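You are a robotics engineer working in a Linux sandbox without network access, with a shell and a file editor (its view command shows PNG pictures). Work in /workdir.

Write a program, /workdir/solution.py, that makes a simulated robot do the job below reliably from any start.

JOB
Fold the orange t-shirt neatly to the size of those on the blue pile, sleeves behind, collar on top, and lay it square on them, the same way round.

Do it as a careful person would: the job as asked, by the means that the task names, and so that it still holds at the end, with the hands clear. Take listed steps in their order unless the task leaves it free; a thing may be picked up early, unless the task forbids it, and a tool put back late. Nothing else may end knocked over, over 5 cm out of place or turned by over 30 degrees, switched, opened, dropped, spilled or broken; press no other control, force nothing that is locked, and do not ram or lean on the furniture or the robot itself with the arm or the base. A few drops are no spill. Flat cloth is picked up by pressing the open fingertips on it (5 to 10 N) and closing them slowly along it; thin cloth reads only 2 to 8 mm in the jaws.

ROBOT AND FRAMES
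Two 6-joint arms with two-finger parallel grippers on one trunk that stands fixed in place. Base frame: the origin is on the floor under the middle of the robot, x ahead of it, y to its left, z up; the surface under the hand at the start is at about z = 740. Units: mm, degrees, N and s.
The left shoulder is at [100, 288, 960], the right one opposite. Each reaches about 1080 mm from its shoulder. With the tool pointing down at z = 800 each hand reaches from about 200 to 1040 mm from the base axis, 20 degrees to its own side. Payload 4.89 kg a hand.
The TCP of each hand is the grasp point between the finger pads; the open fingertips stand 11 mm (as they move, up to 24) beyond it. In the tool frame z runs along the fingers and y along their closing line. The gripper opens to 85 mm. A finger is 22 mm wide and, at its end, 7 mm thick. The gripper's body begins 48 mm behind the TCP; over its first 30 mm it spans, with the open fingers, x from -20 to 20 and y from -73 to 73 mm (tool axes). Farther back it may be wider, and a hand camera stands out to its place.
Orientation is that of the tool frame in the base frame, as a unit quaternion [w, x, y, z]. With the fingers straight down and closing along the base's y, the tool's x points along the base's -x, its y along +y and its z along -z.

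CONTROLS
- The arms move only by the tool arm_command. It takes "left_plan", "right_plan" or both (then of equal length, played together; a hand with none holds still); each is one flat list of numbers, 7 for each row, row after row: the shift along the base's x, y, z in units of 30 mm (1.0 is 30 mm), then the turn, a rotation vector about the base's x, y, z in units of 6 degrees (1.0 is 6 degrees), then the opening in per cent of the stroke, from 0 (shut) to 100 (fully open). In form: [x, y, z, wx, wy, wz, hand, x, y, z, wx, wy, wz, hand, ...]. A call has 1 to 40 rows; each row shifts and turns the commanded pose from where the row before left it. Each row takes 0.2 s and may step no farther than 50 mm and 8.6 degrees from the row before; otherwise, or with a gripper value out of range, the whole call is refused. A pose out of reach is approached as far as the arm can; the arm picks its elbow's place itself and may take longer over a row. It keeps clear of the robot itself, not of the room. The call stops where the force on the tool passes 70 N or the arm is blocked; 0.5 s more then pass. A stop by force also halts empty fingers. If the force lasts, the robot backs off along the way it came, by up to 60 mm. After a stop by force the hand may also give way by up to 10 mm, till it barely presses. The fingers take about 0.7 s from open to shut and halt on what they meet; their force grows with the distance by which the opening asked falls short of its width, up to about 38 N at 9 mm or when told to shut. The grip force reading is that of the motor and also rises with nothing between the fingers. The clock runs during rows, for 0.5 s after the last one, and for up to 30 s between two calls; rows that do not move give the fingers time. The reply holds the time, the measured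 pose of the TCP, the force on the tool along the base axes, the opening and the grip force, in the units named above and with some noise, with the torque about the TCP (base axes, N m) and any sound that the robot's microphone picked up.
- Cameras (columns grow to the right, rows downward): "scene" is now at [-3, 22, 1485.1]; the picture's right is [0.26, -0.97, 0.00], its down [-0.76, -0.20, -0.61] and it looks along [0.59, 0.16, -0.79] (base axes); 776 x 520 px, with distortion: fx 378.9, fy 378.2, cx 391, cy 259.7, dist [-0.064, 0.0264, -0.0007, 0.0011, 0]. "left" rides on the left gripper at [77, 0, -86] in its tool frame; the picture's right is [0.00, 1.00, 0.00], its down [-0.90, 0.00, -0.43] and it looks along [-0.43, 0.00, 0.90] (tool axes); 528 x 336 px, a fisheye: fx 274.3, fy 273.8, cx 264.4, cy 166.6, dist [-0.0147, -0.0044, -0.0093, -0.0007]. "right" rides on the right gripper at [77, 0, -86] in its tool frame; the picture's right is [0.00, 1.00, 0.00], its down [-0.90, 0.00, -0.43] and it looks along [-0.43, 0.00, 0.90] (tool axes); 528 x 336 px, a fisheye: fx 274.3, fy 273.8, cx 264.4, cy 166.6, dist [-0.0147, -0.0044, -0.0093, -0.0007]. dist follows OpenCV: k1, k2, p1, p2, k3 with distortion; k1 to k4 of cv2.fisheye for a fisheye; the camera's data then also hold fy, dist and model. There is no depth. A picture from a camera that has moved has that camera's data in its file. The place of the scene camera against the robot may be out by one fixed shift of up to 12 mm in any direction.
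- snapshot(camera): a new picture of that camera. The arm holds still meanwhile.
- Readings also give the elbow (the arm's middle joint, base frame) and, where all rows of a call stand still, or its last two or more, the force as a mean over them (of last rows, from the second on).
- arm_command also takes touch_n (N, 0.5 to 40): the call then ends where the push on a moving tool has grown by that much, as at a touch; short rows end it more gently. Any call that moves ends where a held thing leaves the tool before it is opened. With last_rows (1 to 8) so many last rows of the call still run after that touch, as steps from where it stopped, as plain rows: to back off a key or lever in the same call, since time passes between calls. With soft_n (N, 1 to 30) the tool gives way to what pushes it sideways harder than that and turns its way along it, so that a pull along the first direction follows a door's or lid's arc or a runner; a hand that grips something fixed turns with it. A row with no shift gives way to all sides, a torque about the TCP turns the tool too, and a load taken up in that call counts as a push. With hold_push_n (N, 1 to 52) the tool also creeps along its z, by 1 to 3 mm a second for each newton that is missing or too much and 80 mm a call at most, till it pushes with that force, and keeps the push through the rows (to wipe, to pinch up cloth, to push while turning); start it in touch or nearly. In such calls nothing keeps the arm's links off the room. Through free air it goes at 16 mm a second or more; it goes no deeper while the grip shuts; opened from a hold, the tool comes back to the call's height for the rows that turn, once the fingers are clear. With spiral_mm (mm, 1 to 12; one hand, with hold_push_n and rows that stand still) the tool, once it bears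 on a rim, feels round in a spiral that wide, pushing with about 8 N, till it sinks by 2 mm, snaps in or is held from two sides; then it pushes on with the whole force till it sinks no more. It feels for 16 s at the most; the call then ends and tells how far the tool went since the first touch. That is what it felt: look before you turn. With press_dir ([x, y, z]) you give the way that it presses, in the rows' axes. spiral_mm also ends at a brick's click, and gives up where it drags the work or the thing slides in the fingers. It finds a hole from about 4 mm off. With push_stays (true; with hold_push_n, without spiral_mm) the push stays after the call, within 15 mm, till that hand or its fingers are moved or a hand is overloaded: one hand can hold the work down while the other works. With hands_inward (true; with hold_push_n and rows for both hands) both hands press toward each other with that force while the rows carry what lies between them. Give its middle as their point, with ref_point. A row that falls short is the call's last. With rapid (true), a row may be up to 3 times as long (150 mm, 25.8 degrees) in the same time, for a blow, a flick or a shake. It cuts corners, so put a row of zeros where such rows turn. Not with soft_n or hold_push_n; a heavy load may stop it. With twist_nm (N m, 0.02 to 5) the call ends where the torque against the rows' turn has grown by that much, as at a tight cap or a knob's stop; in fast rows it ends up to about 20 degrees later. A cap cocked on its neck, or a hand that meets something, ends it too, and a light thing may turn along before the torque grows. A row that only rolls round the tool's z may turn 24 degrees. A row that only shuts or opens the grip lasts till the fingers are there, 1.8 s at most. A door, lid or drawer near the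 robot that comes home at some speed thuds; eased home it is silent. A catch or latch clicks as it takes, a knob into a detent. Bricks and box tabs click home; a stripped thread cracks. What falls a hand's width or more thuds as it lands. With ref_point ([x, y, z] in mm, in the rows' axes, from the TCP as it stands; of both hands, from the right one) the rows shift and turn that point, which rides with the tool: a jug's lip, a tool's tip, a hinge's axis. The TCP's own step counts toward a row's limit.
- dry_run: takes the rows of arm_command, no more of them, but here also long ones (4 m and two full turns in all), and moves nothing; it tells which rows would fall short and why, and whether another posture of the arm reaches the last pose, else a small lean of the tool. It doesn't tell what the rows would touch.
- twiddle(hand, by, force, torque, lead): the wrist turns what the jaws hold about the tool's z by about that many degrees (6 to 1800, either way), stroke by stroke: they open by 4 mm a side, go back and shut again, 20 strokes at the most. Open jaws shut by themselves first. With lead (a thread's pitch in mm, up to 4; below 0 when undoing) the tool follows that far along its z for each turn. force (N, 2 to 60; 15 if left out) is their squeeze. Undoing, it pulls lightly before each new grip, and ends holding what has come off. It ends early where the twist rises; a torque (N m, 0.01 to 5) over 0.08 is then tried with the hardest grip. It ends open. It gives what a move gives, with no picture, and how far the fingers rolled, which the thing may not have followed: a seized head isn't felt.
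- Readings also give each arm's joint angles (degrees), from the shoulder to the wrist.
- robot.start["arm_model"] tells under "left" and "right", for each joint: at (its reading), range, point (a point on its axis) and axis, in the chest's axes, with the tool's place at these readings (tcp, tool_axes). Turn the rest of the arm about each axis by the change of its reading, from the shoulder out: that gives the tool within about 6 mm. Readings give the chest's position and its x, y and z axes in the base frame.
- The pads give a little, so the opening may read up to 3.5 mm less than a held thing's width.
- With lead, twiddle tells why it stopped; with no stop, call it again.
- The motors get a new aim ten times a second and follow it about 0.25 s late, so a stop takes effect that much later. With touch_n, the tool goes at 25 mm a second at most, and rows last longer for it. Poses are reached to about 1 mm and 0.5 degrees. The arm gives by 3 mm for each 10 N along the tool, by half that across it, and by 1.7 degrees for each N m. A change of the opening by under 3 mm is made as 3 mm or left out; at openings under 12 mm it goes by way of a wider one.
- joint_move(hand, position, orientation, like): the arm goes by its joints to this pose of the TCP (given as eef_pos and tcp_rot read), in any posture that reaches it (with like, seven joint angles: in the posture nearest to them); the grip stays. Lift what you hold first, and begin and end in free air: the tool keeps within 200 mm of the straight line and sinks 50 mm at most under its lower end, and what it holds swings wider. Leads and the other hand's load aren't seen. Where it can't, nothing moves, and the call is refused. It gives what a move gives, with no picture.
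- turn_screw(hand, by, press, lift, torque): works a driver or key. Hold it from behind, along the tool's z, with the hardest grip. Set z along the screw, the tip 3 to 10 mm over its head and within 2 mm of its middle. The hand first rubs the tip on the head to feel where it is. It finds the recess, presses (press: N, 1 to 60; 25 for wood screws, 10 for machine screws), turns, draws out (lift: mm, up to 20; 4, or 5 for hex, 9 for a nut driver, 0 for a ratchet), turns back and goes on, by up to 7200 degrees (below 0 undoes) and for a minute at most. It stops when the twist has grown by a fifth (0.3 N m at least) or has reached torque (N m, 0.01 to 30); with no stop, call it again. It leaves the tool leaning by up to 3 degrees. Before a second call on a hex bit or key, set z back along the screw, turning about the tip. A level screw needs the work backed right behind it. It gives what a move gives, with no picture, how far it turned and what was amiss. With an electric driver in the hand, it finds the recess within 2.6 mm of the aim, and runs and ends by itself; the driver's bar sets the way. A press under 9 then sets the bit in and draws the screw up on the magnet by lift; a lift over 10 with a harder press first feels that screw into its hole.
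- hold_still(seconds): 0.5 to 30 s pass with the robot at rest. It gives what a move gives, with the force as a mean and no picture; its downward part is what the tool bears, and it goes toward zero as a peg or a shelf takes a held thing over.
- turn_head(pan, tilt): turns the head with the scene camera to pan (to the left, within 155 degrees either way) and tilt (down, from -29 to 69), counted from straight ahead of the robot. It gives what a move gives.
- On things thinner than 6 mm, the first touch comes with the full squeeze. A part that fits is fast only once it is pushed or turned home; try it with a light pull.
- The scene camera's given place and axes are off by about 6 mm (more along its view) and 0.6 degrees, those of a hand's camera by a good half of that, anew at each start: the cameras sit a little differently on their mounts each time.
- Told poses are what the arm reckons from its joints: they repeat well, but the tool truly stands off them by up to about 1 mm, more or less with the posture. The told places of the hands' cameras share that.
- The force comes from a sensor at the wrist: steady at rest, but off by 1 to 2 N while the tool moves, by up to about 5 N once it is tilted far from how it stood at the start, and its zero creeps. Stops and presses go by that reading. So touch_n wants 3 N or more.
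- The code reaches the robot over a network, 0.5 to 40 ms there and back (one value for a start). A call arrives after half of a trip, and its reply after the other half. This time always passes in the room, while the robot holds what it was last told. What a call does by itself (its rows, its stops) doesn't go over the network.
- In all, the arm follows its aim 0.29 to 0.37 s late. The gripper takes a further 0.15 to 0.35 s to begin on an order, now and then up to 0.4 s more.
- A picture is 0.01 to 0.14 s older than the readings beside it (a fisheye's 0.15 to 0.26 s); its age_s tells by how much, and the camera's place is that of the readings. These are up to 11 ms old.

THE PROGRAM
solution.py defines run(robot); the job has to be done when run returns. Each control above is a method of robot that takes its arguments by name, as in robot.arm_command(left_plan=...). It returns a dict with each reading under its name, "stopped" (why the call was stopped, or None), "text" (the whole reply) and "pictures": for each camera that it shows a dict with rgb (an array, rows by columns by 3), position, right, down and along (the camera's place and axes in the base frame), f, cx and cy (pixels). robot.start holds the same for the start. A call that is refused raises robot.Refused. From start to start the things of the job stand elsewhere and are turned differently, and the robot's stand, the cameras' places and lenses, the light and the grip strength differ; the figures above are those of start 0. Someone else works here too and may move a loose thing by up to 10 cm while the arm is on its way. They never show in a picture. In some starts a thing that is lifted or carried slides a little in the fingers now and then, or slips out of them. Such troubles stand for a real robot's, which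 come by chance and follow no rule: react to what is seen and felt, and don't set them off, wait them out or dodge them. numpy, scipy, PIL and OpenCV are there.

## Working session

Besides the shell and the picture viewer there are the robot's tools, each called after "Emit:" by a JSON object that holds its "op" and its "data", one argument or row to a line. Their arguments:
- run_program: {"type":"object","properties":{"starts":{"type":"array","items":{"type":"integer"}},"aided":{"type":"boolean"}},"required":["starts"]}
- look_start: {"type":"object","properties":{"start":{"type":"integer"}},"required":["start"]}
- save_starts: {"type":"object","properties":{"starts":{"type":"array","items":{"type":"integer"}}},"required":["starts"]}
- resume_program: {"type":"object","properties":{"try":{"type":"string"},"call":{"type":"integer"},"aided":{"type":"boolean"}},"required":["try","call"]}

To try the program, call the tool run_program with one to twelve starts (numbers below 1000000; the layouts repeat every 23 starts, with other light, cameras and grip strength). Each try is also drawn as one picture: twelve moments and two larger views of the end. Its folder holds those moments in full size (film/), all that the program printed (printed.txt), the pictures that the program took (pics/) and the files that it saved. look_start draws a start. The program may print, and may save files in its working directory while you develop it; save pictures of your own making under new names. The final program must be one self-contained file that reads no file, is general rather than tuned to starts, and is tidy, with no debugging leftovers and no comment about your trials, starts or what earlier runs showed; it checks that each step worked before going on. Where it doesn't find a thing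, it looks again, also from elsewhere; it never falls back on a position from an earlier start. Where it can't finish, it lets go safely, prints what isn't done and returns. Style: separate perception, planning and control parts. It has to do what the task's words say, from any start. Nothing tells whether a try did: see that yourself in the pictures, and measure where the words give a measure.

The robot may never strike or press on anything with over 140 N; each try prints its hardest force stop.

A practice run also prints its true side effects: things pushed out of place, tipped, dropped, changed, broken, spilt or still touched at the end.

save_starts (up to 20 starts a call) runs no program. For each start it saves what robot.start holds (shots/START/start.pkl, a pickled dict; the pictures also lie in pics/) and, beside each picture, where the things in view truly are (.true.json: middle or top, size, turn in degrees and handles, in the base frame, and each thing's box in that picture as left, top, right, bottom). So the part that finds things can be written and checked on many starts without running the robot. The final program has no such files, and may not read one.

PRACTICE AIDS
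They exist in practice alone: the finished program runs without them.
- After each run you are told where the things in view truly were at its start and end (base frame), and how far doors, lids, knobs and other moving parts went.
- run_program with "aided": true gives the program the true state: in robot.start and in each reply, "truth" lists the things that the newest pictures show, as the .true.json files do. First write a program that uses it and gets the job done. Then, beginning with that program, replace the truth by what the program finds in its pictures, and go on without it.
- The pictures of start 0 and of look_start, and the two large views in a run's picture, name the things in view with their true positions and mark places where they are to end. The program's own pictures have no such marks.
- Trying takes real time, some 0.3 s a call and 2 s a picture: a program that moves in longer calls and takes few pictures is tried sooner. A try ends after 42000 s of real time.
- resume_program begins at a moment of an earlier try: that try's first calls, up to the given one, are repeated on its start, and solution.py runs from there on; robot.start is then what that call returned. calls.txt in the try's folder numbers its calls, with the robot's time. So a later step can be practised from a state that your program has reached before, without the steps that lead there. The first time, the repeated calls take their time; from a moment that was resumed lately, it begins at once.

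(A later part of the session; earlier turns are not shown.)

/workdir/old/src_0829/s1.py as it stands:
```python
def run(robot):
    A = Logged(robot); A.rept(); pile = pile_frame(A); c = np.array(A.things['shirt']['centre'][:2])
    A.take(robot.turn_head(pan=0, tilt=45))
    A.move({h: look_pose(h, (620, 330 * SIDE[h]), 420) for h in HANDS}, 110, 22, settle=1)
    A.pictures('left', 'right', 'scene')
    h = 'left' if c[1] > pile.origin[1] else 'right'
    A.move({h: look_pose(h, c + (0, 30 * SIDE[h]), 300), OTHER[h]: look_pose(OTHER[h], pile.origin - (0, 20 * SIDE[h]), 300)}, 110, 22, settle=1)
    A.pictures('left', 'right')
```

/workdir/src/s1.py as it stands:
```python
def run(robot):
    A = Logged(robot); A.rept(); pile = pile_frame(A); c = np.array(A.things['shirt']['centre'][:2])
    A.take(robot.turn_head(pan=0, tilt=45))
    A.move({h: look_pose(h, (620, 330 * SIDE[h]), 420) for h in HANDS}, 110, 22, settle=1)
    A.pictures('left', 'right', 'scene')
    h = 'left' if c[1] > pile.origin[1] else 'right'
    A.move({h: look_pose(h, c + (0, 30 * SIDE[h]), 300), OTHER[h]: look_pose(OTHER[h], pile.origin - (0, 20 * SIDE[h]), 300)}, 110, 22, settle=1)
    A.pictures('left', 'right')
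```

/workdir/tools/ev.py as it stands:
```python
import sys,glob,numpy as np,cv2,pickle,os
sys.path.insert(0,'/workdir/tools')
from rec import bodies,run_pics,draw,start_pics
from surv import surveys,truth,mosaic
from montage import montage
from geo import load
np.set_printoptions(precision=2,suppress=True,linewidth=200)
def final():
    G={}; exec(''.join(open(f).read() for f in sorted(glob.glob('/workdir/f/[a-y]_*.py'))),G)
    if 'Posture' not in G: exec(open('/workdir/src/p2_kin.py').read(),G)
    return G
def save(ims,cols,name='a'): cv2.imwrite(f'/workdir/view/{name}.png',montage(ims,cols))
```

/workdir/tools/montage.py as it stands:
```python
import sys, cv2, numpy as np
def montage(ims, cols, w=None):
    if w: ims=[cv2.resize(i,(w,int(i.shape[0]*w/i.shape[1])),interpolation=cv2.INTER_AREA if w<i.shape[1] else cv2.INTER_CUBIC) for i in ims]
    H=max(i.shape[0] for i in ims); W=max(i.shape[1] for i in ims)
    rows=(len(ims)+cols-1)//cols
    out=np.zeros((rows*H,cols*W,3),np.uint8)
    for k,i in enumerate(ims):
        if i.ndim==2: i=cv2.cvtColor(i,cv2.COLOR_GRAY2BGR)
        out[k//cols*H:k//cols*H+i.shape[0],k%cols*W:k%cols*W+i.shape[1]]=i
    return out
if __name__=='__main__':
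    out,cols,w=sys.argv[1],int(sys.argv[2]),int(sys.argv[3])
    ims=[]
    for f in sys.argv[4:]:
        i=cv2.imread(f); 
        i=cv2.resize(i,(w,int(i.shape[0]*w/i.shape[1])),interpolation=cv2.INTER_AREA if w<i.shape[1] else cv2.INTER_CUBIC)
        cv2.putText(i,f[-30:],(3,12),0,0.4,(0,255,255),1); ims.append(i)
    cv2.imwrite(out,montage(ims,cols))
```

```bash
cd /workdir && cat tools/mock.py; cat tools/show.py; cat runs/026_start65/printed.txt; cat runs/026_start70/printed.txt
```

```text
"""A cheap stand-in for the robot: mass-spring cloth, drawn pictures, reach and clearance checks."""
import sys,os,pickle,json,runpy,numpy as np,cv2,time
from scipy.spatial.transform import Rotation as Rot
from scipy.spatial import Delaunay
import scipy.sparse as sp
sys.path.insert(0,'/workdir/tools')
from rec import lib
from montage import montage
K=lib('p0_head','p1_see','p2_kin'); project=K['project']; Posture=K['Posture']
TABLES=json.load(open('/workdir/tools/tables.json'))
HALF=[(12,0),(10,28),(0,58),(114,260),(197,216),(195,171),(470,170),(470,0)]
POLY=np.array(HALF+[(a,-b) for a,b in HALF[-2:0:-1]],np.float32)
def mesh(h=30):
    pts=[]
    for a,b in zip(POLY,np.roll(POLY,-1,0)):
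        n=max(1,round(np.linalg.norm(b-a)/h)); pts+=[a+(b-a)*i/n for i in range(n)]
    for i,x in enumerate(np.arange(20,470,h*.87)):
        for y in np.arange(-9,10)*h+(i%2)*h/2:
            if cv2.pointPolygonTest(POLY,(float(x),float(y)),True)>h*.55: pts.append((x,y))
    pts=np.array(pts,float); T=Delaunay(pts).simplices
    T=np.array([t for t in T if cv2.pointPolygonTest(POLY,tuple(map(float,pts[t].mean(0))),True)>1])
    E=np.unique(np.sort(np.vstack([T[:,[0,1]],T[:,[1,2]],T[:,[0,2]]]),1),axis=0)
    return pts,T,E
REST,TRI,EDG=mesh(); L0=np.linalg.norm(REST[EDG[:,0]]-REST[EDG[:,1]],axis=1); N=len(REST)
D=sp.csr_matrix((np.r_[np.ones(len(EDG)),-np.ones(len(EDG))],(np.r_[np.arange(len(EDG)),np.arange(len(EDG))],EDG.T.ravel())),shape=(len(EDG),N)); DT=D.T.tocsr()
def node(p): return int(np.argmin(np.linalg.norm(REST-p,axis=1)))
class Mock:
    class Refused(Exception): pass
    def __init__(s,n,slips=(),errors=1.):
        s.rng=np.random.default_rng(n); s.lay=n%23; s.slips=list(slips); s.issues=[]; s.film=[]; s.calls=0; s.awake=0; s.pics=0
        st=pickle.load(open(f'/workdir/shots/{s.lay}/start.pkl','rb')); T=json.load(open(f'/workdir/shots/{s.lay}/pics/000_scene.true.json'))['things']
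        s.table=TABLES[str(s.lay)]; s.pile=max((t for t in T if 'folded' in t['name']),key=lambda t:t['centre'][2]); s.pf=s.pf0=K['Frame'](s.pile['centre'],s.pile['yaw']-90)
        sh=[t for t in T if 'orange' in t['name']][0]; c=np.array(sh['centre'][:2]); f=K['Frame'](c,K['angle'](np.array(sh['own_corners'][3][:2])-c)-90)
        q=(REST-(200,0))*.36; q[:,1]+=22*np.exp(-np.linalg.norm(REST-(114,260),axis=1)/60); q[:,0]*=.8
        s.x=np.column_stack([f.place(q),np.full(N,742.)+s.rng.uniform(0,3,N)]); s.v=np.zeros((N,3)); s.asleep=True
        s.cams={k:{a:b for a,b in c.items() if a!='rgb'} for k,c in st['pictures'].items()}
        s.err={k:(s.rng.normal(0,3*errors,3),Rot.from_rotvec(s.rng.normal(0,.3*errors,3),degrees=True)) for k in s.cams}
        s.p={h:np.array(st[h+'_eef_pos']) for h in K['HANDS']}; s.R={h:Rot.from_quat([*st[h+'_tcp_rot'][1:],st[h+'_tcp_rot'][0]]) for h in s.p}
        s.g={h:85. for h in s.p}; s.held={h:None for h in s.p}; s.t=0.; s.rays={}; s.base={k:v for k,v in st.items() if k!='pictures'}
        s.head=st.get('head pan, tilt',[0,45]); s.start=s.reply(); s.start['pictures']={k:s.picture(k) for k in s.cams}
    def tip(s,h): return s.p[h]+23*s.R[h].apply([0,0,1])
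    def floor(s,xy):
        t=s.table; z=np.where((xy[:,0]>t[0])&(xy[:,0]<t[1])&(xy[:,1]>t[2])&(xy[:,1]<t[3]),742.,0.)
        l=s.pf.local(xy); return np.where((abs(l[:,0])<116)&(abs(l[:,1])<102),783.,z)
    def sim(s,secs,paths):
        if s.asleep and not any(v is not None for v in s.held.values()): return
        s.asleep=False; s.awake+=secs; n=int(secs/.0025); dt=secs/n
        for i in range(n):
            if i%4==0: fl=s.floor(s.x); fl=np.where(s.x[:,2]<fl-45,0,fl)
            s.v[:,2]-=9810*dt; s.v*=1-3*dt; y=s.x+s.v*dt
            for it in range(2):
                d=s.D@y; l=np.sqrt((d*d).sum(1))+1e-9; e=(l-s.L0)/l; y-=.22*(s.DT@(d*np.where(e>0,e,e*s.soft)[:,None]))
                for h,hd in s.held.items():
                    if hd is not None: a,b=paths.get(h,(s.tip(h),)*2) if h in paths else (s.tips[h],)*2; y[hd]=a+(b-a)*(i+1)/n
            if s.sheet: y+=np.outer((s.sheet[1]-y@s.sheet[0])*.05,s.sheet[0])
            pen=fl-y[:,2]; c=pen>0; mv=y[c,:2]-s.x[c,:2]; m=np.linalg.norm(mv,axis=1)+1e-9
            y[c,:2]-=mv*np.minimum(1,.7*np.minimum(pen[c],1)/m)[:,None]; y[c,2]+=np.minimum(pen[c],1.)
            s.v=(y-s.x)/dt; s.x=y
        s.soft=max(s.soft,.02) if s.x[:,2].max()>1000 else s.soft
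        if not any(v is not None for v in s.held.values()) and np.percentile(np.abs(s.v),99)<12: s.asleep=True; s.v[:]=0
    easy=False; soft=0.; D,DT,L0=D,DT,L0; sheet=False
    def glue(s,on):
        s.D,s.DT,s.L0=D,DT,L0
        if on:
            q=s.x[:,:2]; T=Delaunay(q+s.rng.normal(0,.3,q.shape)).simplices; E=np.unique(np.sort(np.vstack([T[:,[0,1]],T[:,[1,2]],T[:,[0,2]]]),1),axis=0)
            l=np.linalg.norm(q[E[:,0]]-q[E[:,1]],axis=1); E=E[l<70]; s.x[:,2]=s.x[:,2].min()
            s.D=sp.csr_matrix((np.r_[np.ones(len(E)),-np.ones(len(E))],(np.r_[np.arange(len(E)),np.arange(len(E))],E.T.ravel())),shape=(len(E),N)); s.DT=s.D.T.tocsr()*.8; s.L0=l[l<70]
    def cheat(s):
        if any(v is None for v in s.held.values()):
            s.sheet=False
            if any(v is not None and s.tip(h)[2]>1150 for h,v in s.held.items()): s.soft=.02; s.glue(False)
            return
        a,b=[REST[s.held[h][0]] for h in s.p]; A,B=s.tip('left'),s.tip('right')
        if min(a[0],b[0])>420 and abs(a[1]-b[1])>250 and A[2]>1200:
            e=K['unit'](A-B)*np.sign(a[1]-b[1]); q=REST-(a+b)/2; s.x=(A+B)/2+np.outer(q[:,1],e)+np.outer(q[:,0],[0,0,1])+s.rng.normal(0,.3,(N,3)); s.v[:]=0; s.soft=.3; s.sheet=(e,q[:,1]+(A+B)/2@e)
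    def push(s):
        for h in s.p:
            if s.g[h]>60 and s.tip(h)[2]<750:
                l=s.pf.local(s.tip(h)); pen=np.array([131,116.5])-abs(l)
                if (pen>0).all():
                    k=pen.argmin(); d=-np.sign(l[k])*pen[k]*s.pf.axes[k]; s.pf=K['Frame'](s.pf.origin+d,s.pf.turn); s.x[s.x[:,2].max()<900 and s.x[:,2]>760,:2]+=d
    def note(s,m):
        if not any(i[0]==s.calls and i[1][:12]==m[:12] for i in s.issues): s.issues.append((s.calls,m)); print('   !!!',s.calls,m)
    def check(s):
        P={h:Posture(h,s.tip(h),s.R[h]) for h in s.p}; balls={}
        for h,p in P.items():
            if p.stretch>814 or p.stretch<190: s.note(f'reach {h} {p.stretch:.0f} at {s.tip(h).round()}')
            if abs(p.roll)>172: s.note(f'roll {h} {p.roll:.0f}')
            if p.bend<.25: s.note(f'singular {h}')
            rods=p.rods(s.g[h]); balls[h]=np.array([[*c,r] for a,b,r in rods for c in np.linspace(a,b,6)])
            b=balls[h][:48]; low=(b[:,2]-b[:,3]-s.floor(b)).min()
            if low<5: s.note(f'table {h} {low:.0f} tip {s.tip(h).round()} ball {(b[:,2]-b[:,3]-s.floor(b)).argmin()} pile {s.pf.origin.round()}')
            if s.tip(h)[2]+s.g[h]/85*12<s.floor(s.tip(h)[None])[0]-6: s.note(f'press {h} {s.tip(h).round()}')
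            if abs(balls[h][:,1]).max()>s.table[3 if h=='left' else 2]*K['SIDE'][h]+60: s.note(f'tree {h} {abs(balls[h][:,1]).max():.0f}')
        a,b=balls['left'],balls['right']; gap=(np.linalg.norm(a[:,None,:3]-b[None,:,:3],axis=2)-a[:,None,3]-b[None,:,3]).min()
        if gap<10: s.note(f'arms {gap:.0f}')
    def arm_command(s,left_plan=None,right_plan=None,rapid=False,**kw):
        s.calls+=1; pl={h:np.array(p,float).reshape(-1,7) for h,p in (('left',left_plan),('right',right_plan)) if p is not None}
        n=len(next(iter(pl.values()))); assert 1<=n<=40 and all(len(p)==n for p in pl.values()); k=3 if rapid else 1
        for p in pl.values(): assert np.isfinite(p).all() and (np.linalg.norm(p[:,:3],axis=1)*30<=50*k).all() and (np.linalg.norm(p[:,3:6],axis=1)*6<=8.6*k).all() and (p[:,6]>=0).all() and (p[:,6]<=100).all(),p
        for i in range(n):
            s.tips={h:s.tip(h) for h in s.p}; paths={}; secs=.2
            for h,p in pl.items():
                r=p[i]; a=s.tip(h); s.p[h]=s.p[h]+r[:3]*30; s.R[h]=Rot.from_rotvec(r[3:6]*6,degrees=True)*s.R[h]; paths[h]=(a,s.tip(h)); g=r[6]*.85
                if abs(g-s.g[h])>3 and np.abs(r[:3]).max()<.2: secs=1.6 if g<3 else .7
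                if g<3<=s.g[h]:
                    if s.soft>.25 and np.linalg.norm(s.x[:,:2]-s.x[:,:2].mean(0),axis=1).max()<195 and s.D is D: s.glue(True)
                    d=(s.x-s.tip(h)); l=d@s.R[h].as_matrix(); c=np.where((abs(l[:,0])<24)&(abs(l[:,1])<s.g[h]/2+8)&(abs(d[:,2])<22))[0]
                    s.held[h]=c[np.argsort(np.linalg.norm(d[c],axis=1))[:1 if np.ptp(REST[c],axis=0).max()<90 or s.soft==0 else 4]] if len(c) else None
                    if s.held[h] is None and s.easy: s.held[h]=np.array([np.linalg.norm(d,axis=1).argmin()])
                    if s.held[h] is None: s.note(f'miss {h}')
                if g>10: s.held[h]=None
                s.g[h]=g
            s.push(); s.check(); s.sim(min(secs,.4),paths); s.t+=secs
            if s.slips and s.t>s.slips[0]:
                hs=[h for h in s.p if s.held[h] is not None and s.tip(h)[2]>900]
                if hs: s.held[hs[s.rng.integers(len(hs))]]=None; s.slips.pop(0); print('   (slip)')
        s.tips={h:s.tip(h) for h in s.p}; s.sim(.5,{}); s.t+=.5; s.cheat()
        if not s.asleep: s.film.append(s.top())
        return s.reply()
    def reply(s):
        r=dict(s.base); r.update(time_s=round(s.t,1),stopped=None,text='',pictures={})
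        F={h:np.zeros(3) for h in s.p}
        if all(v is not None for v in s.held.values()):
            d=s.tip('left')-s.tip('right'); rest=np.linalg.norm(REST[s.held['left']][:,None]-REST[s.held['right']][None],axis=2).min()
            T=max(0,np.linalg.norm(d)-rest+10)*.35; F['left']-=T*K['unit'](d); F['right']+=T*K['unit'](d)
            if T>30 and not s.easy: s.note(f'tension {T:.0f}')
        for h in s.p:
            q=s.R[h].as_quat(); F[h][2]+=max(0,s.floor(s.tip(h)[None])[0]+2-s.tip(h)[2])*2.5
            r.update({h+'_eef_pos':s.p[h].round(1).tolist(),h+'_tcp_rot':[q[3],*q[:3]],h+'_wrist_force':F[h].round(1).tolist(),h+'_gripper_width':s.g[h] if s.held[h] is None else 2.2+2.2*len(s.held[h])})
        own=[s.x[node(p)].round().tolist() for p in ((470,-170),(470,170),(114,260),(114,-260))]
        r['truth']=[dict(name='orange t-shirt',centre=s.x.mean(0).tolist(),own_corners=own,neck=s.x[node((12,0))].round().tolist(),lies_open=0,top_z=s.x[:,2].max().round()),s.pile]
        return r
    def hold_still(s,seconds): s.calls+=1; s.tips={h:s.tip(h) for h in s.p}; s.sim(min(seconds,1),{}); s.t+=seconds; return s.reply()
    def turn_head(s,pan,tilt):
        s.calls+=1; s.t+=1; R=Rot.from_euler('ZY',[pan,tilt],degrees=True); c=s.cams['scene']
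        c.update(along=R.apply([1,0,0]),right=R.apply([0,-1,0]),down=R.apply([0,0,-1]),position=np.array([5.,5,1490])); return s.reply()
    def snapshot(s,camera): s.calls+=1; s.pics+=1; return dict(pictures={camera:s.picture(camera)},truth=s.reply()['truth'])
    def paint(s,im,proj):
        def poly(P,col):
            u=proj(P)
            if (u>-900).all(): cv2.fillPoly(im,[(u*8).astype(np.int32)],col,cv2.LINE_8,3)
        def line(P,col):
            u=proj(P)
            if (u>-900).all(): cv2.polylines(im,[(u*8).astype(np.int32)],False,col,2,cv2.LINE_AA,3)
        box=np.array([(-114,-100),(114,-100),(114,100),(-114,100)]); arc=np.array([(-114+70*np.sin(t),57*np.cos(t)) for t in np.linspace(0,np.pi,12)])
        for z in (742,755,768,781): poly(np.column_stack([s.pf.place(box),[z]*4]),(45,60,90) if z<781 else (70,95,140))
        line(np.column_stack([s.pf.place(arc),[781]*12]),(45,60,95))
        u=proj(s.x); ok=(u>-900).all(1); u=(u*8).astype(np.int32)
        for t in TRI[ok[TRI].all(1)]: cv2.fillConvexPoly(im,u[t],(165,100,72),cv2.LINE_8,3)
        R=np.array([(70*np.sin(t),57*np.cos(t)) for t in np.linspace(0,np.pi,12)]); near=np.where(np.linalg.norm(REST-(30,0),axis=1)<85)[0]
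        A=np.linalg.lstsq(np.column_stack([REST[near],np.ones(len(near))]),s.x[near],rcond=None)[0]
        if np.cross(A[0],A[1])[2]<-.5: line(np.column_stack([R,np.ones(12)])@A,(125,72,52))
    def picture(s,k):
        c=dict(s.cams[k])
        if k!='scene':
            R=s.R[k]; c.update(position=s.p[k]+R.apply([77,0,-86]),right=R.apply([0,1,0]),down=R.apply(K['unit']([-.9,0,-.43])),along=R.apply(K['unit']([-.43,0,.9])))
        c={a:(np.array(b,float) if isinstance(b,list) else b) for a,b in c.items()}; M=np.array([c['right'],c['down'],c['along']]); dp,dR=s.err[k]; M2=dR.as_matrix()@M
        t=dict(c,position=c['position']+dp@M,right=M2[0],down=M2[1],along=M2[2]); W,H=(776,520) if k=='scene' else (528,336)
        if k not in s.rays:
            uv=np.stack(np.meshgrid(np.arange(W),np.arange(H)),-1).reshape(-1,1,2).astype(float); Km=np.array([[c['f'],0,c['cx']],[0,c['fy'],c['cy']],[0,0,1]])
            xy=(cv2.undistortPoints if k=='scene' else cv2.fisheye.undistortPoints)(uv,Km,np.array(c['dist'])).reshape(H,W,2); s.rays[k]=np.dstack([xy,np.ones((H,W))])
        d=s.rays[k]@M2; P=t['position']+d*((740-t['position'][2])/np.minimum(d[...,2],-1e-3))[...,None]; T=s.table
        on=(P[...,0]>T[0])&(P[...,0]<T[1])&(P[...,1]>T[2])&(P[...,1]<T[3])
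        grain=cv2.remap(GRAIN,((P[...,1]+1000)/2).astype(np.float32),(P[...,0]/2).astype(np.float32),cv2.INTER_LINEAR)
        im=np.where(on[...,None],np.array([175,165,140])*(1+grain[...,None]),[125,90,68]).clip(0,255).astype(np.uint8); s.paint(im,lambda X:project(t,X)[0])
        c['rgb']=(cv2.GaussianBlur(im,(0,0),.7)+s.rng.normal(0,2,im.shape)).clip(0,255).astype(np.uint8); return c
    def top(s):
        im=np.full((220,320,3),60,np.uint8); f=lambda X:np.stack([(800-X[:,1])/5,(1250-X[:,0])/5],-1); T=s.table
        cv2.rectangle(im,*f(np.array([[T[0],T[2]],[T[1],T[3]]])).astype(int).tolist(),(175,165,140),-1); s.paint(im,f)
        for h in s.p: cv2.circle(im,f(s.tip(h)[None])[0].astype(int).tolist(),3,(255,0,0) if h=='left' else (0,200,0),-1 if s.held[h] is not None else 1)
        cv2.putText(im,f'#{s.calls} {s.t:.0f}s',(3,12),0,.4,(255,255,255)); return im[:,:,::-1]
GRAIN=cv2.GaussianBlur(np.random.default_rng(0).normal(0,.3,(800,1000)).astype(np.float32),(0,0),2)
def run(n,slips=(),film=True,program='/workdir/solution.py'):
    os.chdir('/tmp'); G={}; exec(open(program).read(),G); m=Mock(n,slips)
    if os.environ.get('EASY'):
        m.easy=True
        def lenient(name):
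            f=G[name]; G[name]=lambda v,g: (lambda r:(r[0] if r[1]>.45 else (g.moved(114,turn=180) if name=='find_skirt' else g),.9))(f(v,g))
        for k in ('find_skirt','find_collar','find_halved'): lenient(k)
        G['find_cuff']=lambda v,s,side:(s.place((160,236*side)),s.direction((.47,.88*side)))
        fs=G['find_sleeves']; G['find_sleeves']=lambda v,l,e: fs(v,l,e) or {h:((l.place((-310,130*l.side(h))),l.direction(G['unit']((-1,l.side(h))))) if h==G['JOB'].layout.other else (e[h],l.axes[1]*l.side(h))) for h in e}
        G['shows_front']=lambda *a:False; G['EdgeGrip'].aim=lambda *a:None; G['TipGrip'].aim=lambda *a:None
        G['measure_stack']=lambda *a:(G['PILE_SIZE'],0,0); G['extent']=lambda p,f:(f.moved(135),G['PILE_SIZE']); init=G['Job'].__init__
        def keep(j,r): init(j,r); G['JOB']=j
        G['Job'].__init__=keep
    try: G['run'](m)
    finally:
        l=m.pf.local(m.x); print(f'END {n} t{m.t:.0f} awake{m.awake:.0f} pics{m.pics} along',l[:,0].min().round(),l[:,0].max().round(),'across',l[:,1].min().round(),l[:,1].max().round(),'neck',l[node((12,0))].round(),'issues',len(m.issues),'pile moved',(m.pf.origin-m.pf0.origin).round())
        if film: fr=m.film+[m.top()]; cv2.imwrite(f'/workdir/view/mock{n}.png',montage(fr if len(fr)<=30 else [fr[i] for i in np.linspace(0,len(fr)-1,30).astype(int)],6))
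    return m
if __name__=='__main__': run(int(sys.argv[1]),[float(a) for a in sys.argv[2:]])
"""show.py run call... [-c cols] [-w width]: montage of a run's pictures; call numbers as in debug.txt (k-th call), or 'all'"""
import sys,glob,pickle; sys.path.insert(0,'/workdir/tools')
from ev import *
a=sys.argv[1:]; cols=int(a.pop(a.index('-c')+1)) if '-c' in a else 3; w=int(a.pop(a.index('-w')+1)) if '-w' in a else 528
a=[x for x in a if x[0]!='-']; ims=[]
for x in a:
    if '_' in x and 'start' in x:
        run=x; fs=sorted(glob.glob(f'/workdir/runs/{run}/pics/*.png'),key=lambda f:int(os.path.basename(f).split('_')[0]))
        log=pickle.load(open(f'/workdir/runs/{run}/log.pkl','rb')); 
        first=0 if 'time_s' in log[0] and open(f'/workdir/runs/{run}/solution.py').read().count('resume driver') else 1
        ks=[i+first for i,l in enumerate(log) if 'snap' in l]; table=dict(zip(ks,fs[len(fs)-len(ks):])); continue
    for k in (ks if x=='all' else [k for k in ks if int(x.split(':')[0])<=k<=int(x.split(':')[-1])]):
        f=table[k]; im=cv2.imread(f); im=cv2.resize(im,(w,w*336//528),interpolation=cv2.INTER_CUBIC)
        cv2.putText(im,run+' #%d '%k+os.path.basename(f)[:-4],(4,14),0,.5,(255,0,0)); ims.append(im)
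save(ims,cols)
#55 Setback: the halved shirt does not lie flat.
#149 The shirt measures 238 by 190 mm and lies within 22 mm of the pile's edges.
#154 pat [ 0.1 -0.2  0.6]
#156 pat [ 0.1 -0.7  0.5]
#158 pat [ 0.5 -0.2  0.6]
#160 pat [ 0.3 -0.3  1. ]
#162 pat [ 0.5 -0.2  0.7]
#164 pat [0.3 0.2 0.6]
#171 near False [ 270.92503098  170.66560478 1217.12073948]
#172 Setback: the shirt does not lie square on the pile.
#172 cut
#72 Setback: the folded shirt measures 240 by 185 mm.
#128 Setback: the halved shirt does not lie flat.
#128 cut
```

```bash
cd /tmp && python3 s1.py 020_start8 021_start27 021_start30 022_start26 022_start34 023_start26 023_start30 024_start47 024_start50 026_start65 026_start70 2>&1 | tail -30
```

```text
020_start8 7 [200 238 266 259 239 225 211][176 215 232 256 252 238 224]
022_start34 52 [205 242 262 261 278 231 219][194 219 223 234 241 220 193]
023_start26 63 [175 176 171 168 171 173 175][193 219 236 253 240 230 217]
023_start26 115 [200 199 207 193 195 185 184][160 165 211 231 220 209 201]
023_start30 51 [177 205 231 271 265 251 237][184 194 220 234 231 230 222]
024_start50 139 [197 226 234 235 238 238 227][191 215 208 202 196 187 179]
026_start65 53 [205 213 206 198 192 186 180][188 222 242 242 241 227 221]
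026_start65 107 [191 213 228 213 208 199 189][196 237 268 248 236 225 220]
026_start70 53 [210 229 234 240 224 202 182][188 216 256 264 254 242 233]
026_start70 126 [193 221 212 202 194 185 179][179 216 254 245 239 232 225]
```

View /workdir/view/a.png

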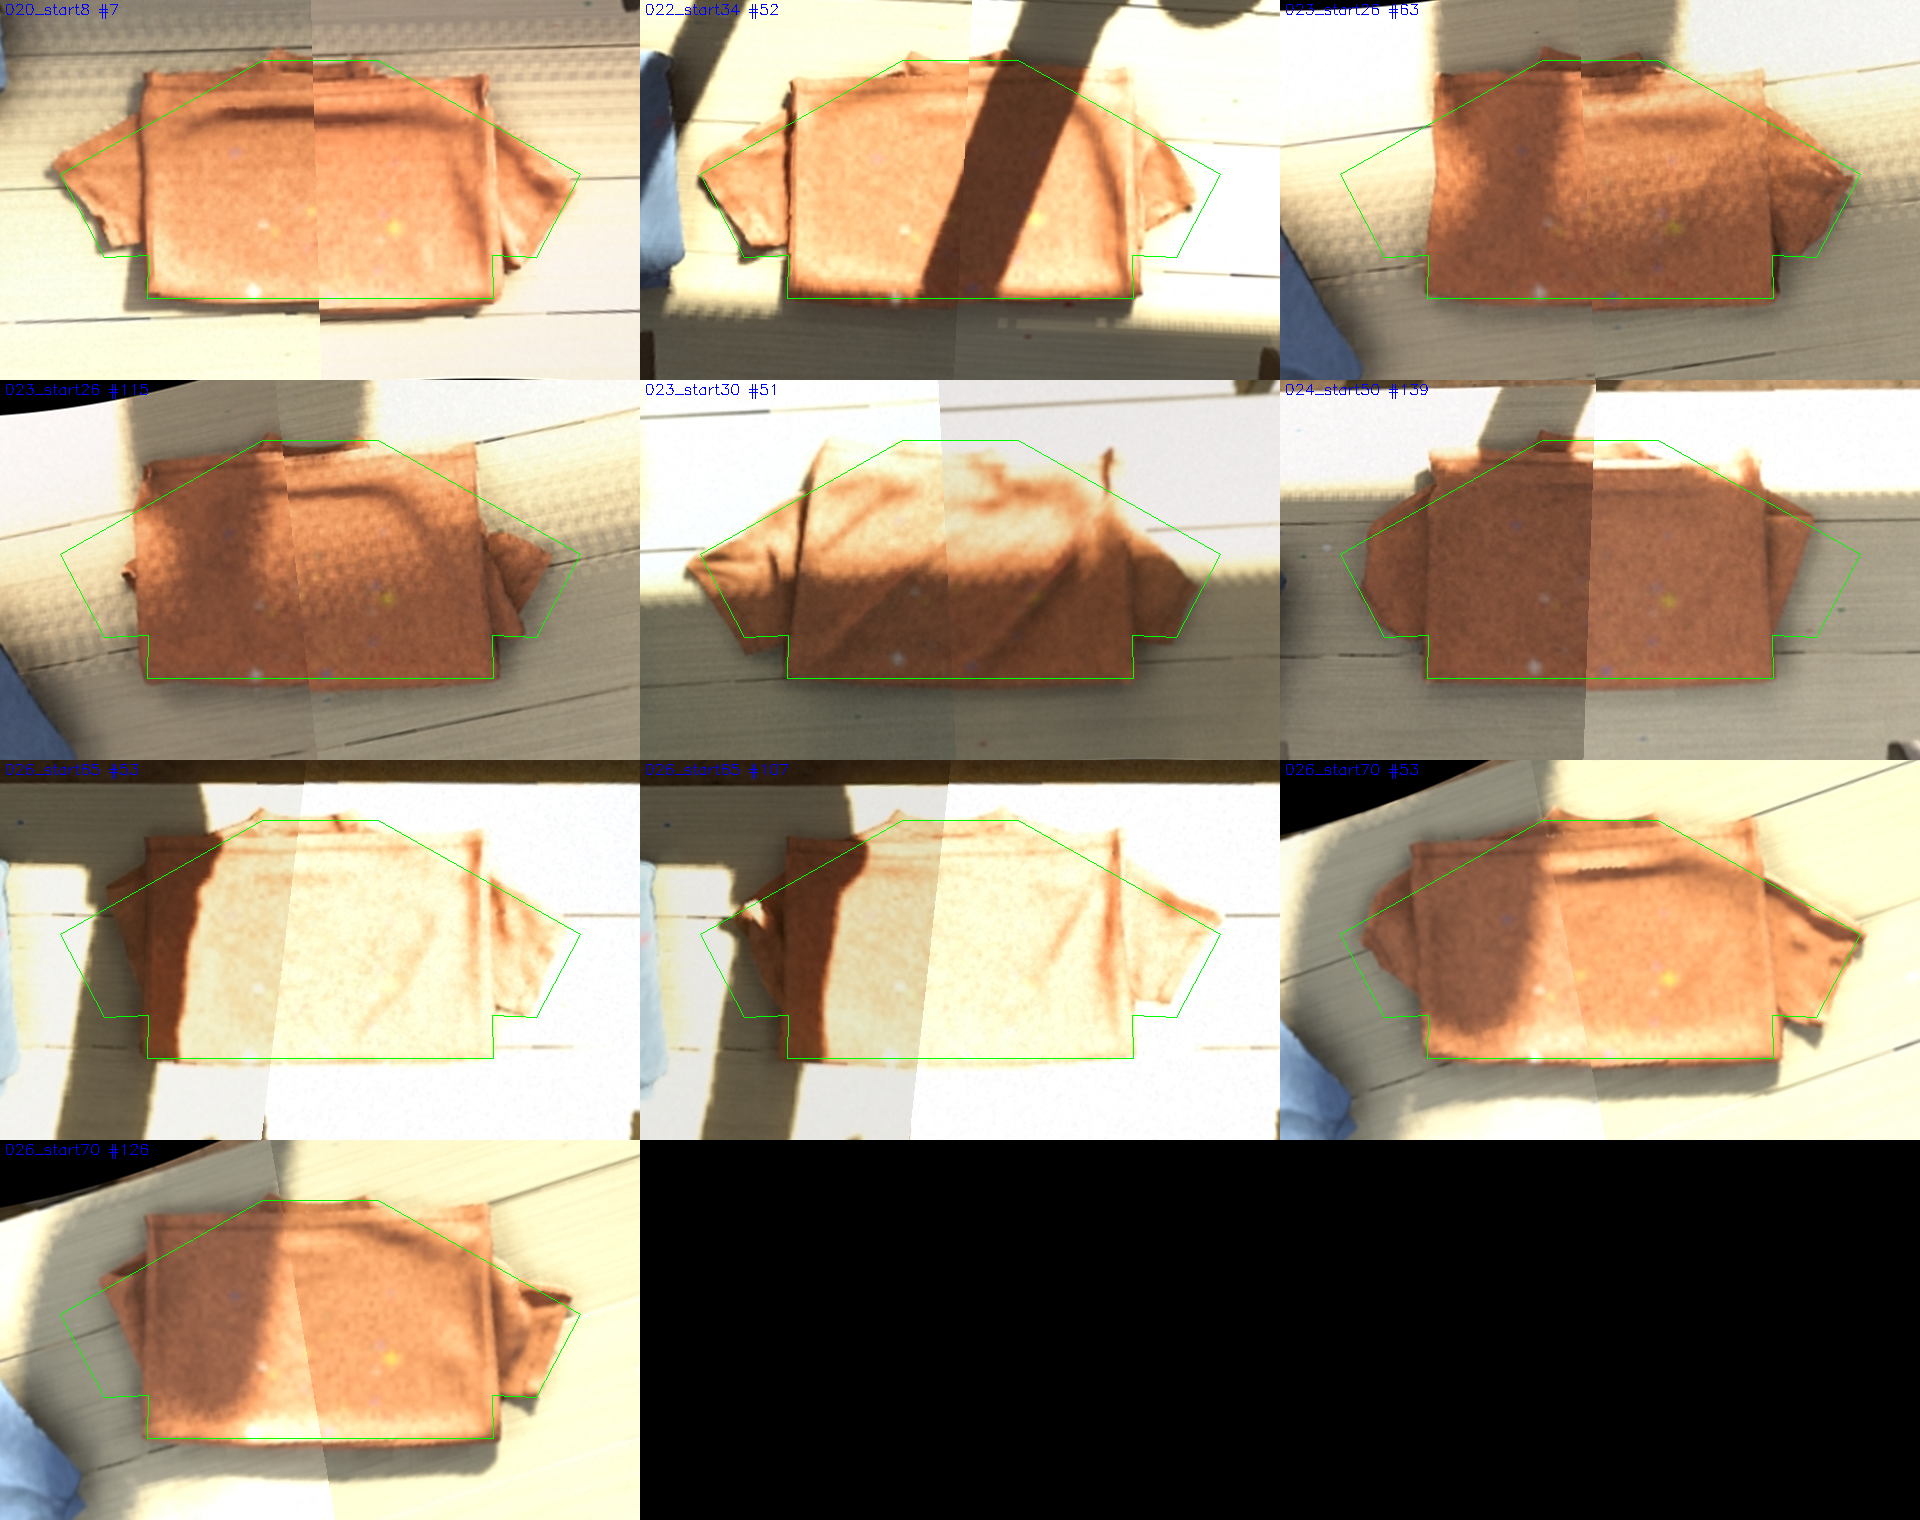

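```bash
cd /workdir && for r in 020_start8 022_start34 023_start30 024_start50 026_start65 026_start70; do echo == $r; grep -nE "find_halved|find_cuff|extent|measure_stack|take_cuffs|fold_sides" runs/$r/debug.txt | cut -c1-190 | tail -32; done; cat /tmp/s4.py; cat /tmp/s3.py
```

```text
== 020_start8
9:#7 take_cuffs/look t75.6 W253  | [637,47,1067] y0 l13 F[-0.8,0.2,-0.1] w85.2 | [637,-223,1067] y-0 l13 F[0.9,-0.5,0.2] w85.2
11:      find_halved (F(723,-96,178.3),0.5)
12:      find_cuff ([569.1,132.8],[-0.5,0.9])
13:      find_cuff ([555.6,-328.2],[-0.5,-0.8])
14:#10 take_cuffs/pinch t77.9 W260  | [573,125,822] y28 l0 F[0.1,-0.4,0.4] w31.6 | [560,-320,822] y-32 l0 F[0.5,0.6,0.8] w30.8
17:#13 take_cuffs/pinch t79.6 W274  | [574,126,742] y29 l0 F[-0.3,-0.5,1.9] w31.6 | [563,-318,743] y-32 l0 F[0.4,-0.4,3.6] w30.8
18:#14 take_cuffs/pinch t81.2 W307  | [574,125,743] y29 l0 F[0.4,-2.1,5.4] w2.8 | [564,-317,743] y-32 l0 F[0.6,1.3,6.4] w2.4
19:#15 fold_sides t83.5 W359  | [574,125,743] y29 l0 F[-0.3,-2.3,6.0] w2.8 | [578,-62,753] y29 l0 F[0.2,-0.1,0.4] w2.4
20:#16 fold_sides/release t85.7 W413  | [574,125,743] y29 l0 F[-0.5,-1.4,6.1] w2.8 | [552,-17,863] y29 l0 F[0.2,-0.1,0.0] w24.4
21:#17 fold_sides t87.9 W464  | [574,125,743] y29 l0 F[-0.2,-1.3,6.8] w2.8 | [630,-393,1037] y0 l13 F[0.5,0.4,0.4] w85.2
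22:#18 fold_sides t90.1 W523  | [575,-112,760] y-32 l0 F[-0.7,0.2,1.3] w2.8 | [630,-393,1037] y0 l13 F[0.7,0.1,0.3] w85.2
23:#19 fold_sides/release t92.4 W572  | [547,-156,869] y-32 l0 F[0.0,-0.5,0.0] w24.0 | [630,-393,1037] y0 l13 F[0.5,0.0,0.4] w85.2
35:      extent (F(587,-101,178.3),[243.1,197.2])
48:      extent (F(698,299,0.5),[244.2,210.4])
== 022_start34
59:#52 take_cuffs/look t79.5 W1483  | [740,133,1068] y0 l11 F[0.0,-0.5,-0.1] w85.1 | [740,-145,1068] y-0 l11 F[0.5,-1.1,-0.6] w85.1
61:      find_halved (F(594,-16,3.0),0.654)
62:      find_cuff ([741.9,211.8],[0.5,0.9])
63:      find_cuff ([765.9,-244.4],[0.6,-0.8])
64:#55 take_cuffs/pinch t81.8 W1490  | [738,204,822] y-28 l0 F[-0.2,0.8,0.3] w30.8 | [761,-238,822] y34 l0 F[0.5,-0.2,-1.0] w30.8
67:#58 take_cuffs/pinch t83.5 W1507  | [737,204,742] y-28 l0 F[0.1,0.9,2.3] w30.8 | [757,-230,742] y34 l0 F[0.2,-0.4,2.1] w30.8
68:#59 take_cuffs/pinch t85.0 W1542  | [737,203,743] y-28 l0 F[-0.6,-1.1,5.9] w2.8 | [757,-230,743] y34 l0 F[-0.2,0.2,4.4] w3.2
69:#60 take_cuffs t85.8 W1564  | [738,204,748] y-28 l0 F[0.5,0.0,0.0] w2.8 | [757,-231,748] y34 l0 F[0.1,0.1,-0.8] w3.2
70:#61 take_cuffs/tauten t86.6 W1585  | [736,215,748] y-28 l0 F[-0.1,-0.4,0.0] w2.8 | [757,-232,748] y34 l0 F[0.1,0.3,-0.6] w3.2
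71:#62 fold_sides t89.0 W1650  | [741,-30,756] y34 l0 F[0.0,-0.2,-0.3] w2.3 | [757,-232,748] y34 l0 F[0.5,-0.5,-0.6] w3.2
72:#63 fold_sides/release t91.2 W1692  | [771,-72,867] y34 l0 F[0.3,-0.2,-0.9] w23.7 | [757,-231,748] y34 l0 F[0.4,-0.6,-0.4] w3.2
73:#64 fold_sides t93.2 W1725  | [732,290,1036] y-0 l13 F[0.1,-0.8,-0.5] w85.1 | [757,-231,749] y34 l0 F[0.1,-0.5,-0.5] w3.2
74:#65 fold_sides t95.5 W1765  | [733,290,1037] y-0 l13 F[0.0,-0.7,0.4] w85.1 | [736,17,762] y-28 l0 F[0.6,-0.8,-0.3] w3.2
75:#66 fold_sides/release t97.7 W1796  | [733,290,1036] y-0 l13 F[0.6,-0.7,0.1] w85.1 | [760,62,872] y-28 l0 F[0.3,0.2,-0.5] w23.9
87:      extent (F(717,-2,3.0),[243.4,221.4])
100:      extent (F(664,-380,181.3),[234.2,222.9])
== 023_start30
56:#51 take_cuffs/look t77.6 W1449  | [611,79,1066] y-0 l13 F[0.2,-1.4,0.6] w85.1 | [610,-189,1066] y0 l13 F[-0.4,0.3,0.5] w85.1
58:      find_halved (F(696,-75,177.1),0.781)
59:      find_cuff ([549.3,183.1],[-0.5,0.9])
60:      find_cuff ([524.6,-297.3],[-0.5,-0.9])
61:#54 take_cuffs/pinch t80.1 W1454  | [553,176,823] y28 l0 F[0.0,-0.2,0.1] w30.4 | [529,-290,822] y-30 l0 F[0.0,0.1,0.5] w31.7
64:#57 take_cuffs/pinch t81.9 W1468  | [554,176,743] y28 l0 F[-0.2,0.5,3.6] w30.4 | [531,-286,744] y-30 l1 F[-1.1,0.3,5.9] w31.7
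65:#58 take_cuffs/pinch t83.3 W1512  | [554,175,743] y28 l0 F[1.2,-0.8,6.9] w3.2 | [532,-286,744] y-30 l0 F[0.5,1.9,8.8] w2.6
66:#59 fold_sides t85.7 W1560  | [554,175,743] y28 l0 F[0.5,-0.1,7.2] w3.2 | [550,-48,754] y24 l0 F[-0.2,-0.1,1.9] w1.9
67:#60 fold_sides/release t88.0 W1614  | [554,175,743] y28 l0 F[1.0,0.3,7.4] w3.2 | [529,-1,863] y24 l0 F[0.2,0.4,0.4] w24.0
68:#61 fold_sides t90.5 W1662  | [554,175,743] y28 l0 F[0.9,0.1,7.0] w3.2 | [590,-497,1036] y0 l13 F[-0.7,0.2,0.6] w84.8
69:#62 fold_sides t93.9 W1731  | [547,-109,762] y-34 l33 F[-2.5,2.0,2.5] w2.9 | [591,-497,1036] y0 l13 F[-0.2,0.6,0.6] w84.8
70:#63 fold_sides/release t96.1 W1772  | [517,-152,872] y-34 l33 F[-1.9,1.1,1.4] w24.0 | [591,-497,1036] y0 l13 F[-0.1,0.7,0.9] w84.8
82:      extent (F(561,-92,177.1),[237.4,223.4])
95:      extent (F(727,285,363.2),[233.2,213.5])
== 024_start50
135:#139 take_cuffs/look t205.8 W4138  | [777,162,1072] y-0 l8 F[-0.3,0.4,-0.4] w85.2 | [767,-138,1074] y0 l7 F[0.0,-0.1,-0.6] w85.2
137:      find_halved (F(654,19,-0.7),0.765)
138:      find_cuff ([801.1,210.6],[0.4,0.9])
139:      find_cuff ([810.9,-219.5],[0.4,-0.9])
140:#142 take_cuffs/pinch t208.1 W4148  | [797,203,823] y-24 l0 F[-0.1,0.3,-0.2] w31.2 | [807,-212,822] y22 l0 F[-0.3,-0.1,-0.4] w31.2
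143:#145 take_cuffs/pinch t209.8 W4174  | [798,201,746] y-24 l0 F[-0.8,1.3,6.1] w31.6 | [808,-212,744] y22 l0 F[-0.5,-0.5,4.0] w31.6
144:#146 take_cuffs/pinch t211.0 W4226  | [798,200,746] y-24 l0 F[0.2,-2.3,8.1] w3.6 | [809,-211,745] y22 l0 F[-0.9,2.0,7.4] w3.6
145:#147 take_cuffs t211.8 W4258  | [797,201,750] y-24 l0 F[0.1,-0.4,0.2] w3.6 | [808,-212,749] y22 l0 F[-0.1,0.4,-0.3] w3.2
146:#148 take_cuffs/tauten t212.6 W4288  | [798,216,750] y-24 l0 F[-0.1,-1.0,0.1] w3.6 | [808,-212,749] y22 l0 F[-0.4,0.5,-0.5] w3.2
147:#149 take_cuffs/tauten t213.4 W4317  | [798,231,750] y-24 l0 F[0.2,-2.3,0.3] w3.6 | [808,-212,749] y22 l0 F[-0.2,1.9,-0.4] w3.6
148:#150 fold_sides t215.2 W4389  | [789,5,757] y22 l0 F[0.1,0.4,1.0] w3.6 | [808,-212,749] y22 l0 F[-0.3,-0.2,-0.5] w3.2
149:#151 fold_sides/release t217.6 W4464  | [808,-42,865] y22 l0 F[-0.4,0.1,-0.7] w23.6 | [808,-212,749] y22 l0 F[-0.1,-0.2,-0.7] w3.2
150:#152 fold_sides t219.2 W4506  | [804,447,1040] y-0 l11 F[-0.4,0.2,0.1] w85.2 | [808,-212,749] y22 l0 F[-0.2,-0.4,-0.3] w3.2
151:#153 fold_sides t221.8 W4572  | [803,447,1039] y0 l11 F[0.0,0.4,0.2] w85.2 | [805,44,766] y-24 l24 F[-0.3,-0.5,0.8] w3.2
152:#154 fold_sides/release t224.2 W4624  | [804,447,1039] y0 l11 F[0.0,0.4,-0.6] w85.2 | [826,92,874] y-24 l28 F[-0.2,-0.1,-0.3] w24.4
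168:      extent (F(785,20,-0.7),[241.1,190.0])
187:      extent (F(698,-254,160.2),[212.7,202.7])
== 026_start65
59:#53 take_cuffs/look t81.3 W1544  | [801,259,1074] y-0 l6 F[-0.8,-0.1,-0.1] w84.6 | [774,-59,1080] y-0 l6 F[0.1,-0.2,-0.2] w84.6
61:      find_halved (F(687,120,0.4),0.676)
62:      find_cuff ([845.3,349.4],[0.3,0.9])
63:      find_cuff None
118:#107 take_cuffs/look t162.7 W2892  | [799,255,1075] y-0 l6 F[0.1,0.3,0.6] w85.0 | [773,-63,1080] y-0 l6 F[0.6,-0.2,-0.2] w85.0
120:      find_halved (F(686,113,0.1),0.683)
121:      find_cuff ([845.9,339.1],[0.4,0.9])
122:      find_cuff ([806.5,-102.2],[0.4,-0.9])
123:#110 take_cuffs/pinch t165.2 W2900  | [843,332,822] y-22 l0 F[-0.2,-0.7,0.8] w30.8 | [803,-94,822] y26 l0 F[0.2,-0.2,-0.2] w30.8
126:#113 take_cuffs/pinch t167.0 W2920  | [840,325,743] y-22 l0 F[0.1,-0.1,1.1] w30.8 | [803,-92,744] y26 l0 F[-0.3,-0.6,4.4] w30.8
127:#114 take_cuffs/pinch t168.5 W2955  | [840,325,743] y-22 l0 F[-0.4,-0.5,3.9] w2.7 | [802,-91,745] y26 l0 F[-0.5,0.6,7.9] w5.1
128:#115 take_cuffs t169.3 W2977  | [840,326,748] y-21 l0 F[-0.7,-1.0,-0.6] w2.7 | [802,-92,749] y26 l0 F[0.0,-0.1,0.0] w4.7
129:#116 take_cuffs/tauten t170.2 W2998  | [840,328,748] y-21 l0 F[-0.9,-0.4,-0.1] w2.7 | [802,-102,749] y26 l0 F[0.1,-0.1,0.2] w4.7
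130:#117 take_cuffs/tauten t171.0 W3018  | [840,331,748] y-21 l0 F[-0.7,-1.7,0.3] w2.7 | [802,-111,749] y26 l0 F[0.3,1.2,-0.3] w4.7
131:#118 fold_sides t173.0 W3065  | [835,96,757] y22 l0 F[0.3,0.6,0.0] w2.7 | [802,-112,749] y26 l0 F[0.2,0.1,0.0] w4.7
132:#119 fold_sides/release t175.3 W3115  | [855,49,866] y22 l0 F[0.1,-0.4,0.0] w24.2 | [802,-111,749] y26 l0 F[0.0,-0.1,-0.1] w4.7
133:#120 fold_sides t177.2 W3158  | [808,538,1043] y0 l7 F[-0.7,0.0,0.3] w85.0 | [802,-112,749] y26 l0 F[0.2,-0.8,-0.5] w4.7
134:#121 fold_sides t180.1 W3224  | [809,537,1043] y0 l7 F[-0.8,-0.3,0.3] w85.0 | [796,137,765] y-25 l25 F[-1.3,-0.8,-0.4] w4.7
135:#122 fold_sides/release t182.3 W3269  | [809,537,1042] y0 l7 F[-0.6,-0.3,0.5] w85.0 | [818,184,874] y-25 l35 F[-0.7,-0.4,-1.2] w23.8
151:      extent (F(811,120,0.1),[243.3,204.3])
164:      extent (F(765,-229,180.6),[227.2,189.8])
165:      extent (F(767,-219,180.6),[233.0,215.2])
166:      measure_stack ([238.2,189.5],22.4,11.8)
== 026_start70
59:#53 take_cuffs/look t84.7 W1722  | [684,395,1066] y0 l13 F[-0.8,-0.7,0.2] w85.2 | [652,94,1073] y0 l9 F[-0.7,1.0,0.5] w85.2
61:      find_halved (F(537,306,-19.1),0.815)
62:      find_cuff ([767.7,483.1],[0.7,0.7])
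63:      find_cuff ([589.6,46.3],[0.2,-1.0])
64:#56 take_cuffs/pinch t87.3 W1728  | [762,477,822] y-46 l0 F[-0.4,-0.1,0.0] w31.2 | [588,55,822] y12 l0 F[-0.3,0.3,0.0] w31.2
67:#59 take_cuffs/pinch t89.1 W1741  | [758,475,743] y-46 l0 F[0.1,0.1,2.3] w31.2 | [587,58,743] y12 l0 F[-0.6,-0.8,3.1] w31.2
68:#60 take_cuffs/pinch t90.5 W1773  | [758,474,743] y-46 l0 F[-1.3,-1.1,5.7] w3.6 | [588,59,743] y12 l0 F[-0.6,2.2,5.8] w3.2
69:#61 take_cuffs t91.4 W1794  | [759,475,749] y-46 l0 F[-0.2,-0.7,-0.1] w3.6 | [587,58,749] y12 l0 F[0.1,0.9,-0.7] w3.2
70:#62 take_cuffs/tauten t92.2 W1818  | [759,475,749] y-46 l0 F[-0.3,-1.3,-0.3] w3.6 | [582,40,749] y12 l0 F[0.1,1.8,0.3] w3.2
71:#63 fold_sides t94.5 W1880  | [665,227,756] y8 l0 F[-0.1,0.0,0.0] w3.6 | [582,40,749] y12 l0 F[-0.2,0.7,-0.6] w3.2
72:#64 fold_sides/release t96.8 W1932  | [672,176,866] y8 l0 F[0.0,-0.1,-0.4] w24.4 | [582,40,749] y12 l0 F[-0.4,0.5,-0.3] w3.2
73:#65 fold_sides t99.3 W1983  | [797,660,1043] y-0 l8 F[-0.3,-0.3,-0.1] w85.2 | [582,40,749] y12 l0 F[-0.1,0.7,-0.2] w3.2
74:#66 fold_sides t102.4 W2056  | [797,660,1043] y-0 l8 F[-0.7,-0.6,0.3] w85.2 | [663,300,765] y-50 l12 F[-0.4,0.0,-0.3] w2.8
75:#67 fold_sides/release t104.6 W2107  | [797,660,1043] y-0 l8 F[-0.5,-0.4,0.3] w85.2 | [703,332,875] y-50 l27 F[-0.4,1.0,-1.9] w24.0
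81:      extent (F(656,262,-19.1),[239.8,185.3])
138:#126 take_cuffs/look t193.1 W3392  | [678,396,1066] y-0 l13 F[-1.1,-0.4,0.4] w85.2 | [646,96,1072] y-0 l9 F[-1.1,0.0,0.5] w84.8
140:      find_halved (F(528,292,-17.7),0.76)
141:      find_cuff ([751.3,464.8],[0.6,0.8])
142:      find_cuff None
from s1 import *
ims=[]; ims2=[]
for run in sys.argv[1:]:
    C=calls(run); L=open(f'/workdir/runs/{run}/debug.txt').read().split('\n')
    ex=list(found(run,'extent')); k,f=[e for e in ex if (e[0]+1 in C and e[0]+2 in C)][-1]
    ks=[int(l.split()[0][1:]) for l in L if l[:1]=='#' and re.search(r'stack/pinch ',l)]
    log=pickle.load(open(f'/workdir/runs/{run}/log.pkl','rb')); first=0 if 'time_s' in log[0] and open(f'/workdir/runs/{run}/solution.py').read().count('resume driver') else 1
    A=Arms.__new__(Arms); A.reading=log[ks[-1]-first]
    im=local_image([C[k+1]],f,(-170,170,-160,160),15); im=cv2.resize(im,None,fx=1.5,fy=1.5,interpolation=cv2.INTER_CUBIC)
    cv2.rectangle(im,(int(1.5*(160-107.5)),int(1.5*(170-122))),(int(1.5*(160+107.5)),int(1.5*(170+122))),(255,0,0),1)
    for h in HANDS:
        l=f.local(A.pose(h).tip); print(run,h,l.round(),A.width(h)); cv2.circle(im,(int(1.5*(160+l[1])),int(1.5*(170+l[0]))),5,(0,255,0),1)
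    cv2.putText(im,run,(4,14),0,.5,(255,0,0)); ims.append(im[:,::-1].copy())
    for j in sorted(C)[-1:]: ims2.append(cv2.resize(C[j]['rgb'][40:300,80:448,::-1],(480,340),interpolation=cv2.INTER_CUBIC))
cv2.imwrite('/workdir/view/a.png',np.vstack([np.hstack(ims),np.hstack(ims2)]))
from s1 import *
ims=[]
for run in sys.argv[1:]:
    C=calls(run); pile=list(found(run,'measure_pile'))[-1][1]
    k=[int(l.split()[0][1:]) for l in open(f'/workdir/runs/{run}/debug.txt') if l[0]=='#' and re.search(r'[ /]inspect ',l)][-1]
    im=local_image([C[k+1]],pile,(-170,170,-160,160),55); im=cv2.resize(im,None,fx=1.5,fy=1.5,interpolation=cv2.INTER_CUBIC)
    for m,col in ((0,(255,0,0)),(15,(0,200,0))):
        cv2.rectangle(im,(int(1.5*(160-107.5-m)),int(1.5*(170-122-m))),(int(1.5*(160+107.5+m)),int(1.5*(170+122+m))),col,1)
    cv2.putText(im,run,(4,14),0,.5,(255,0,0)); ims.append(im)
save(ims,4)
```

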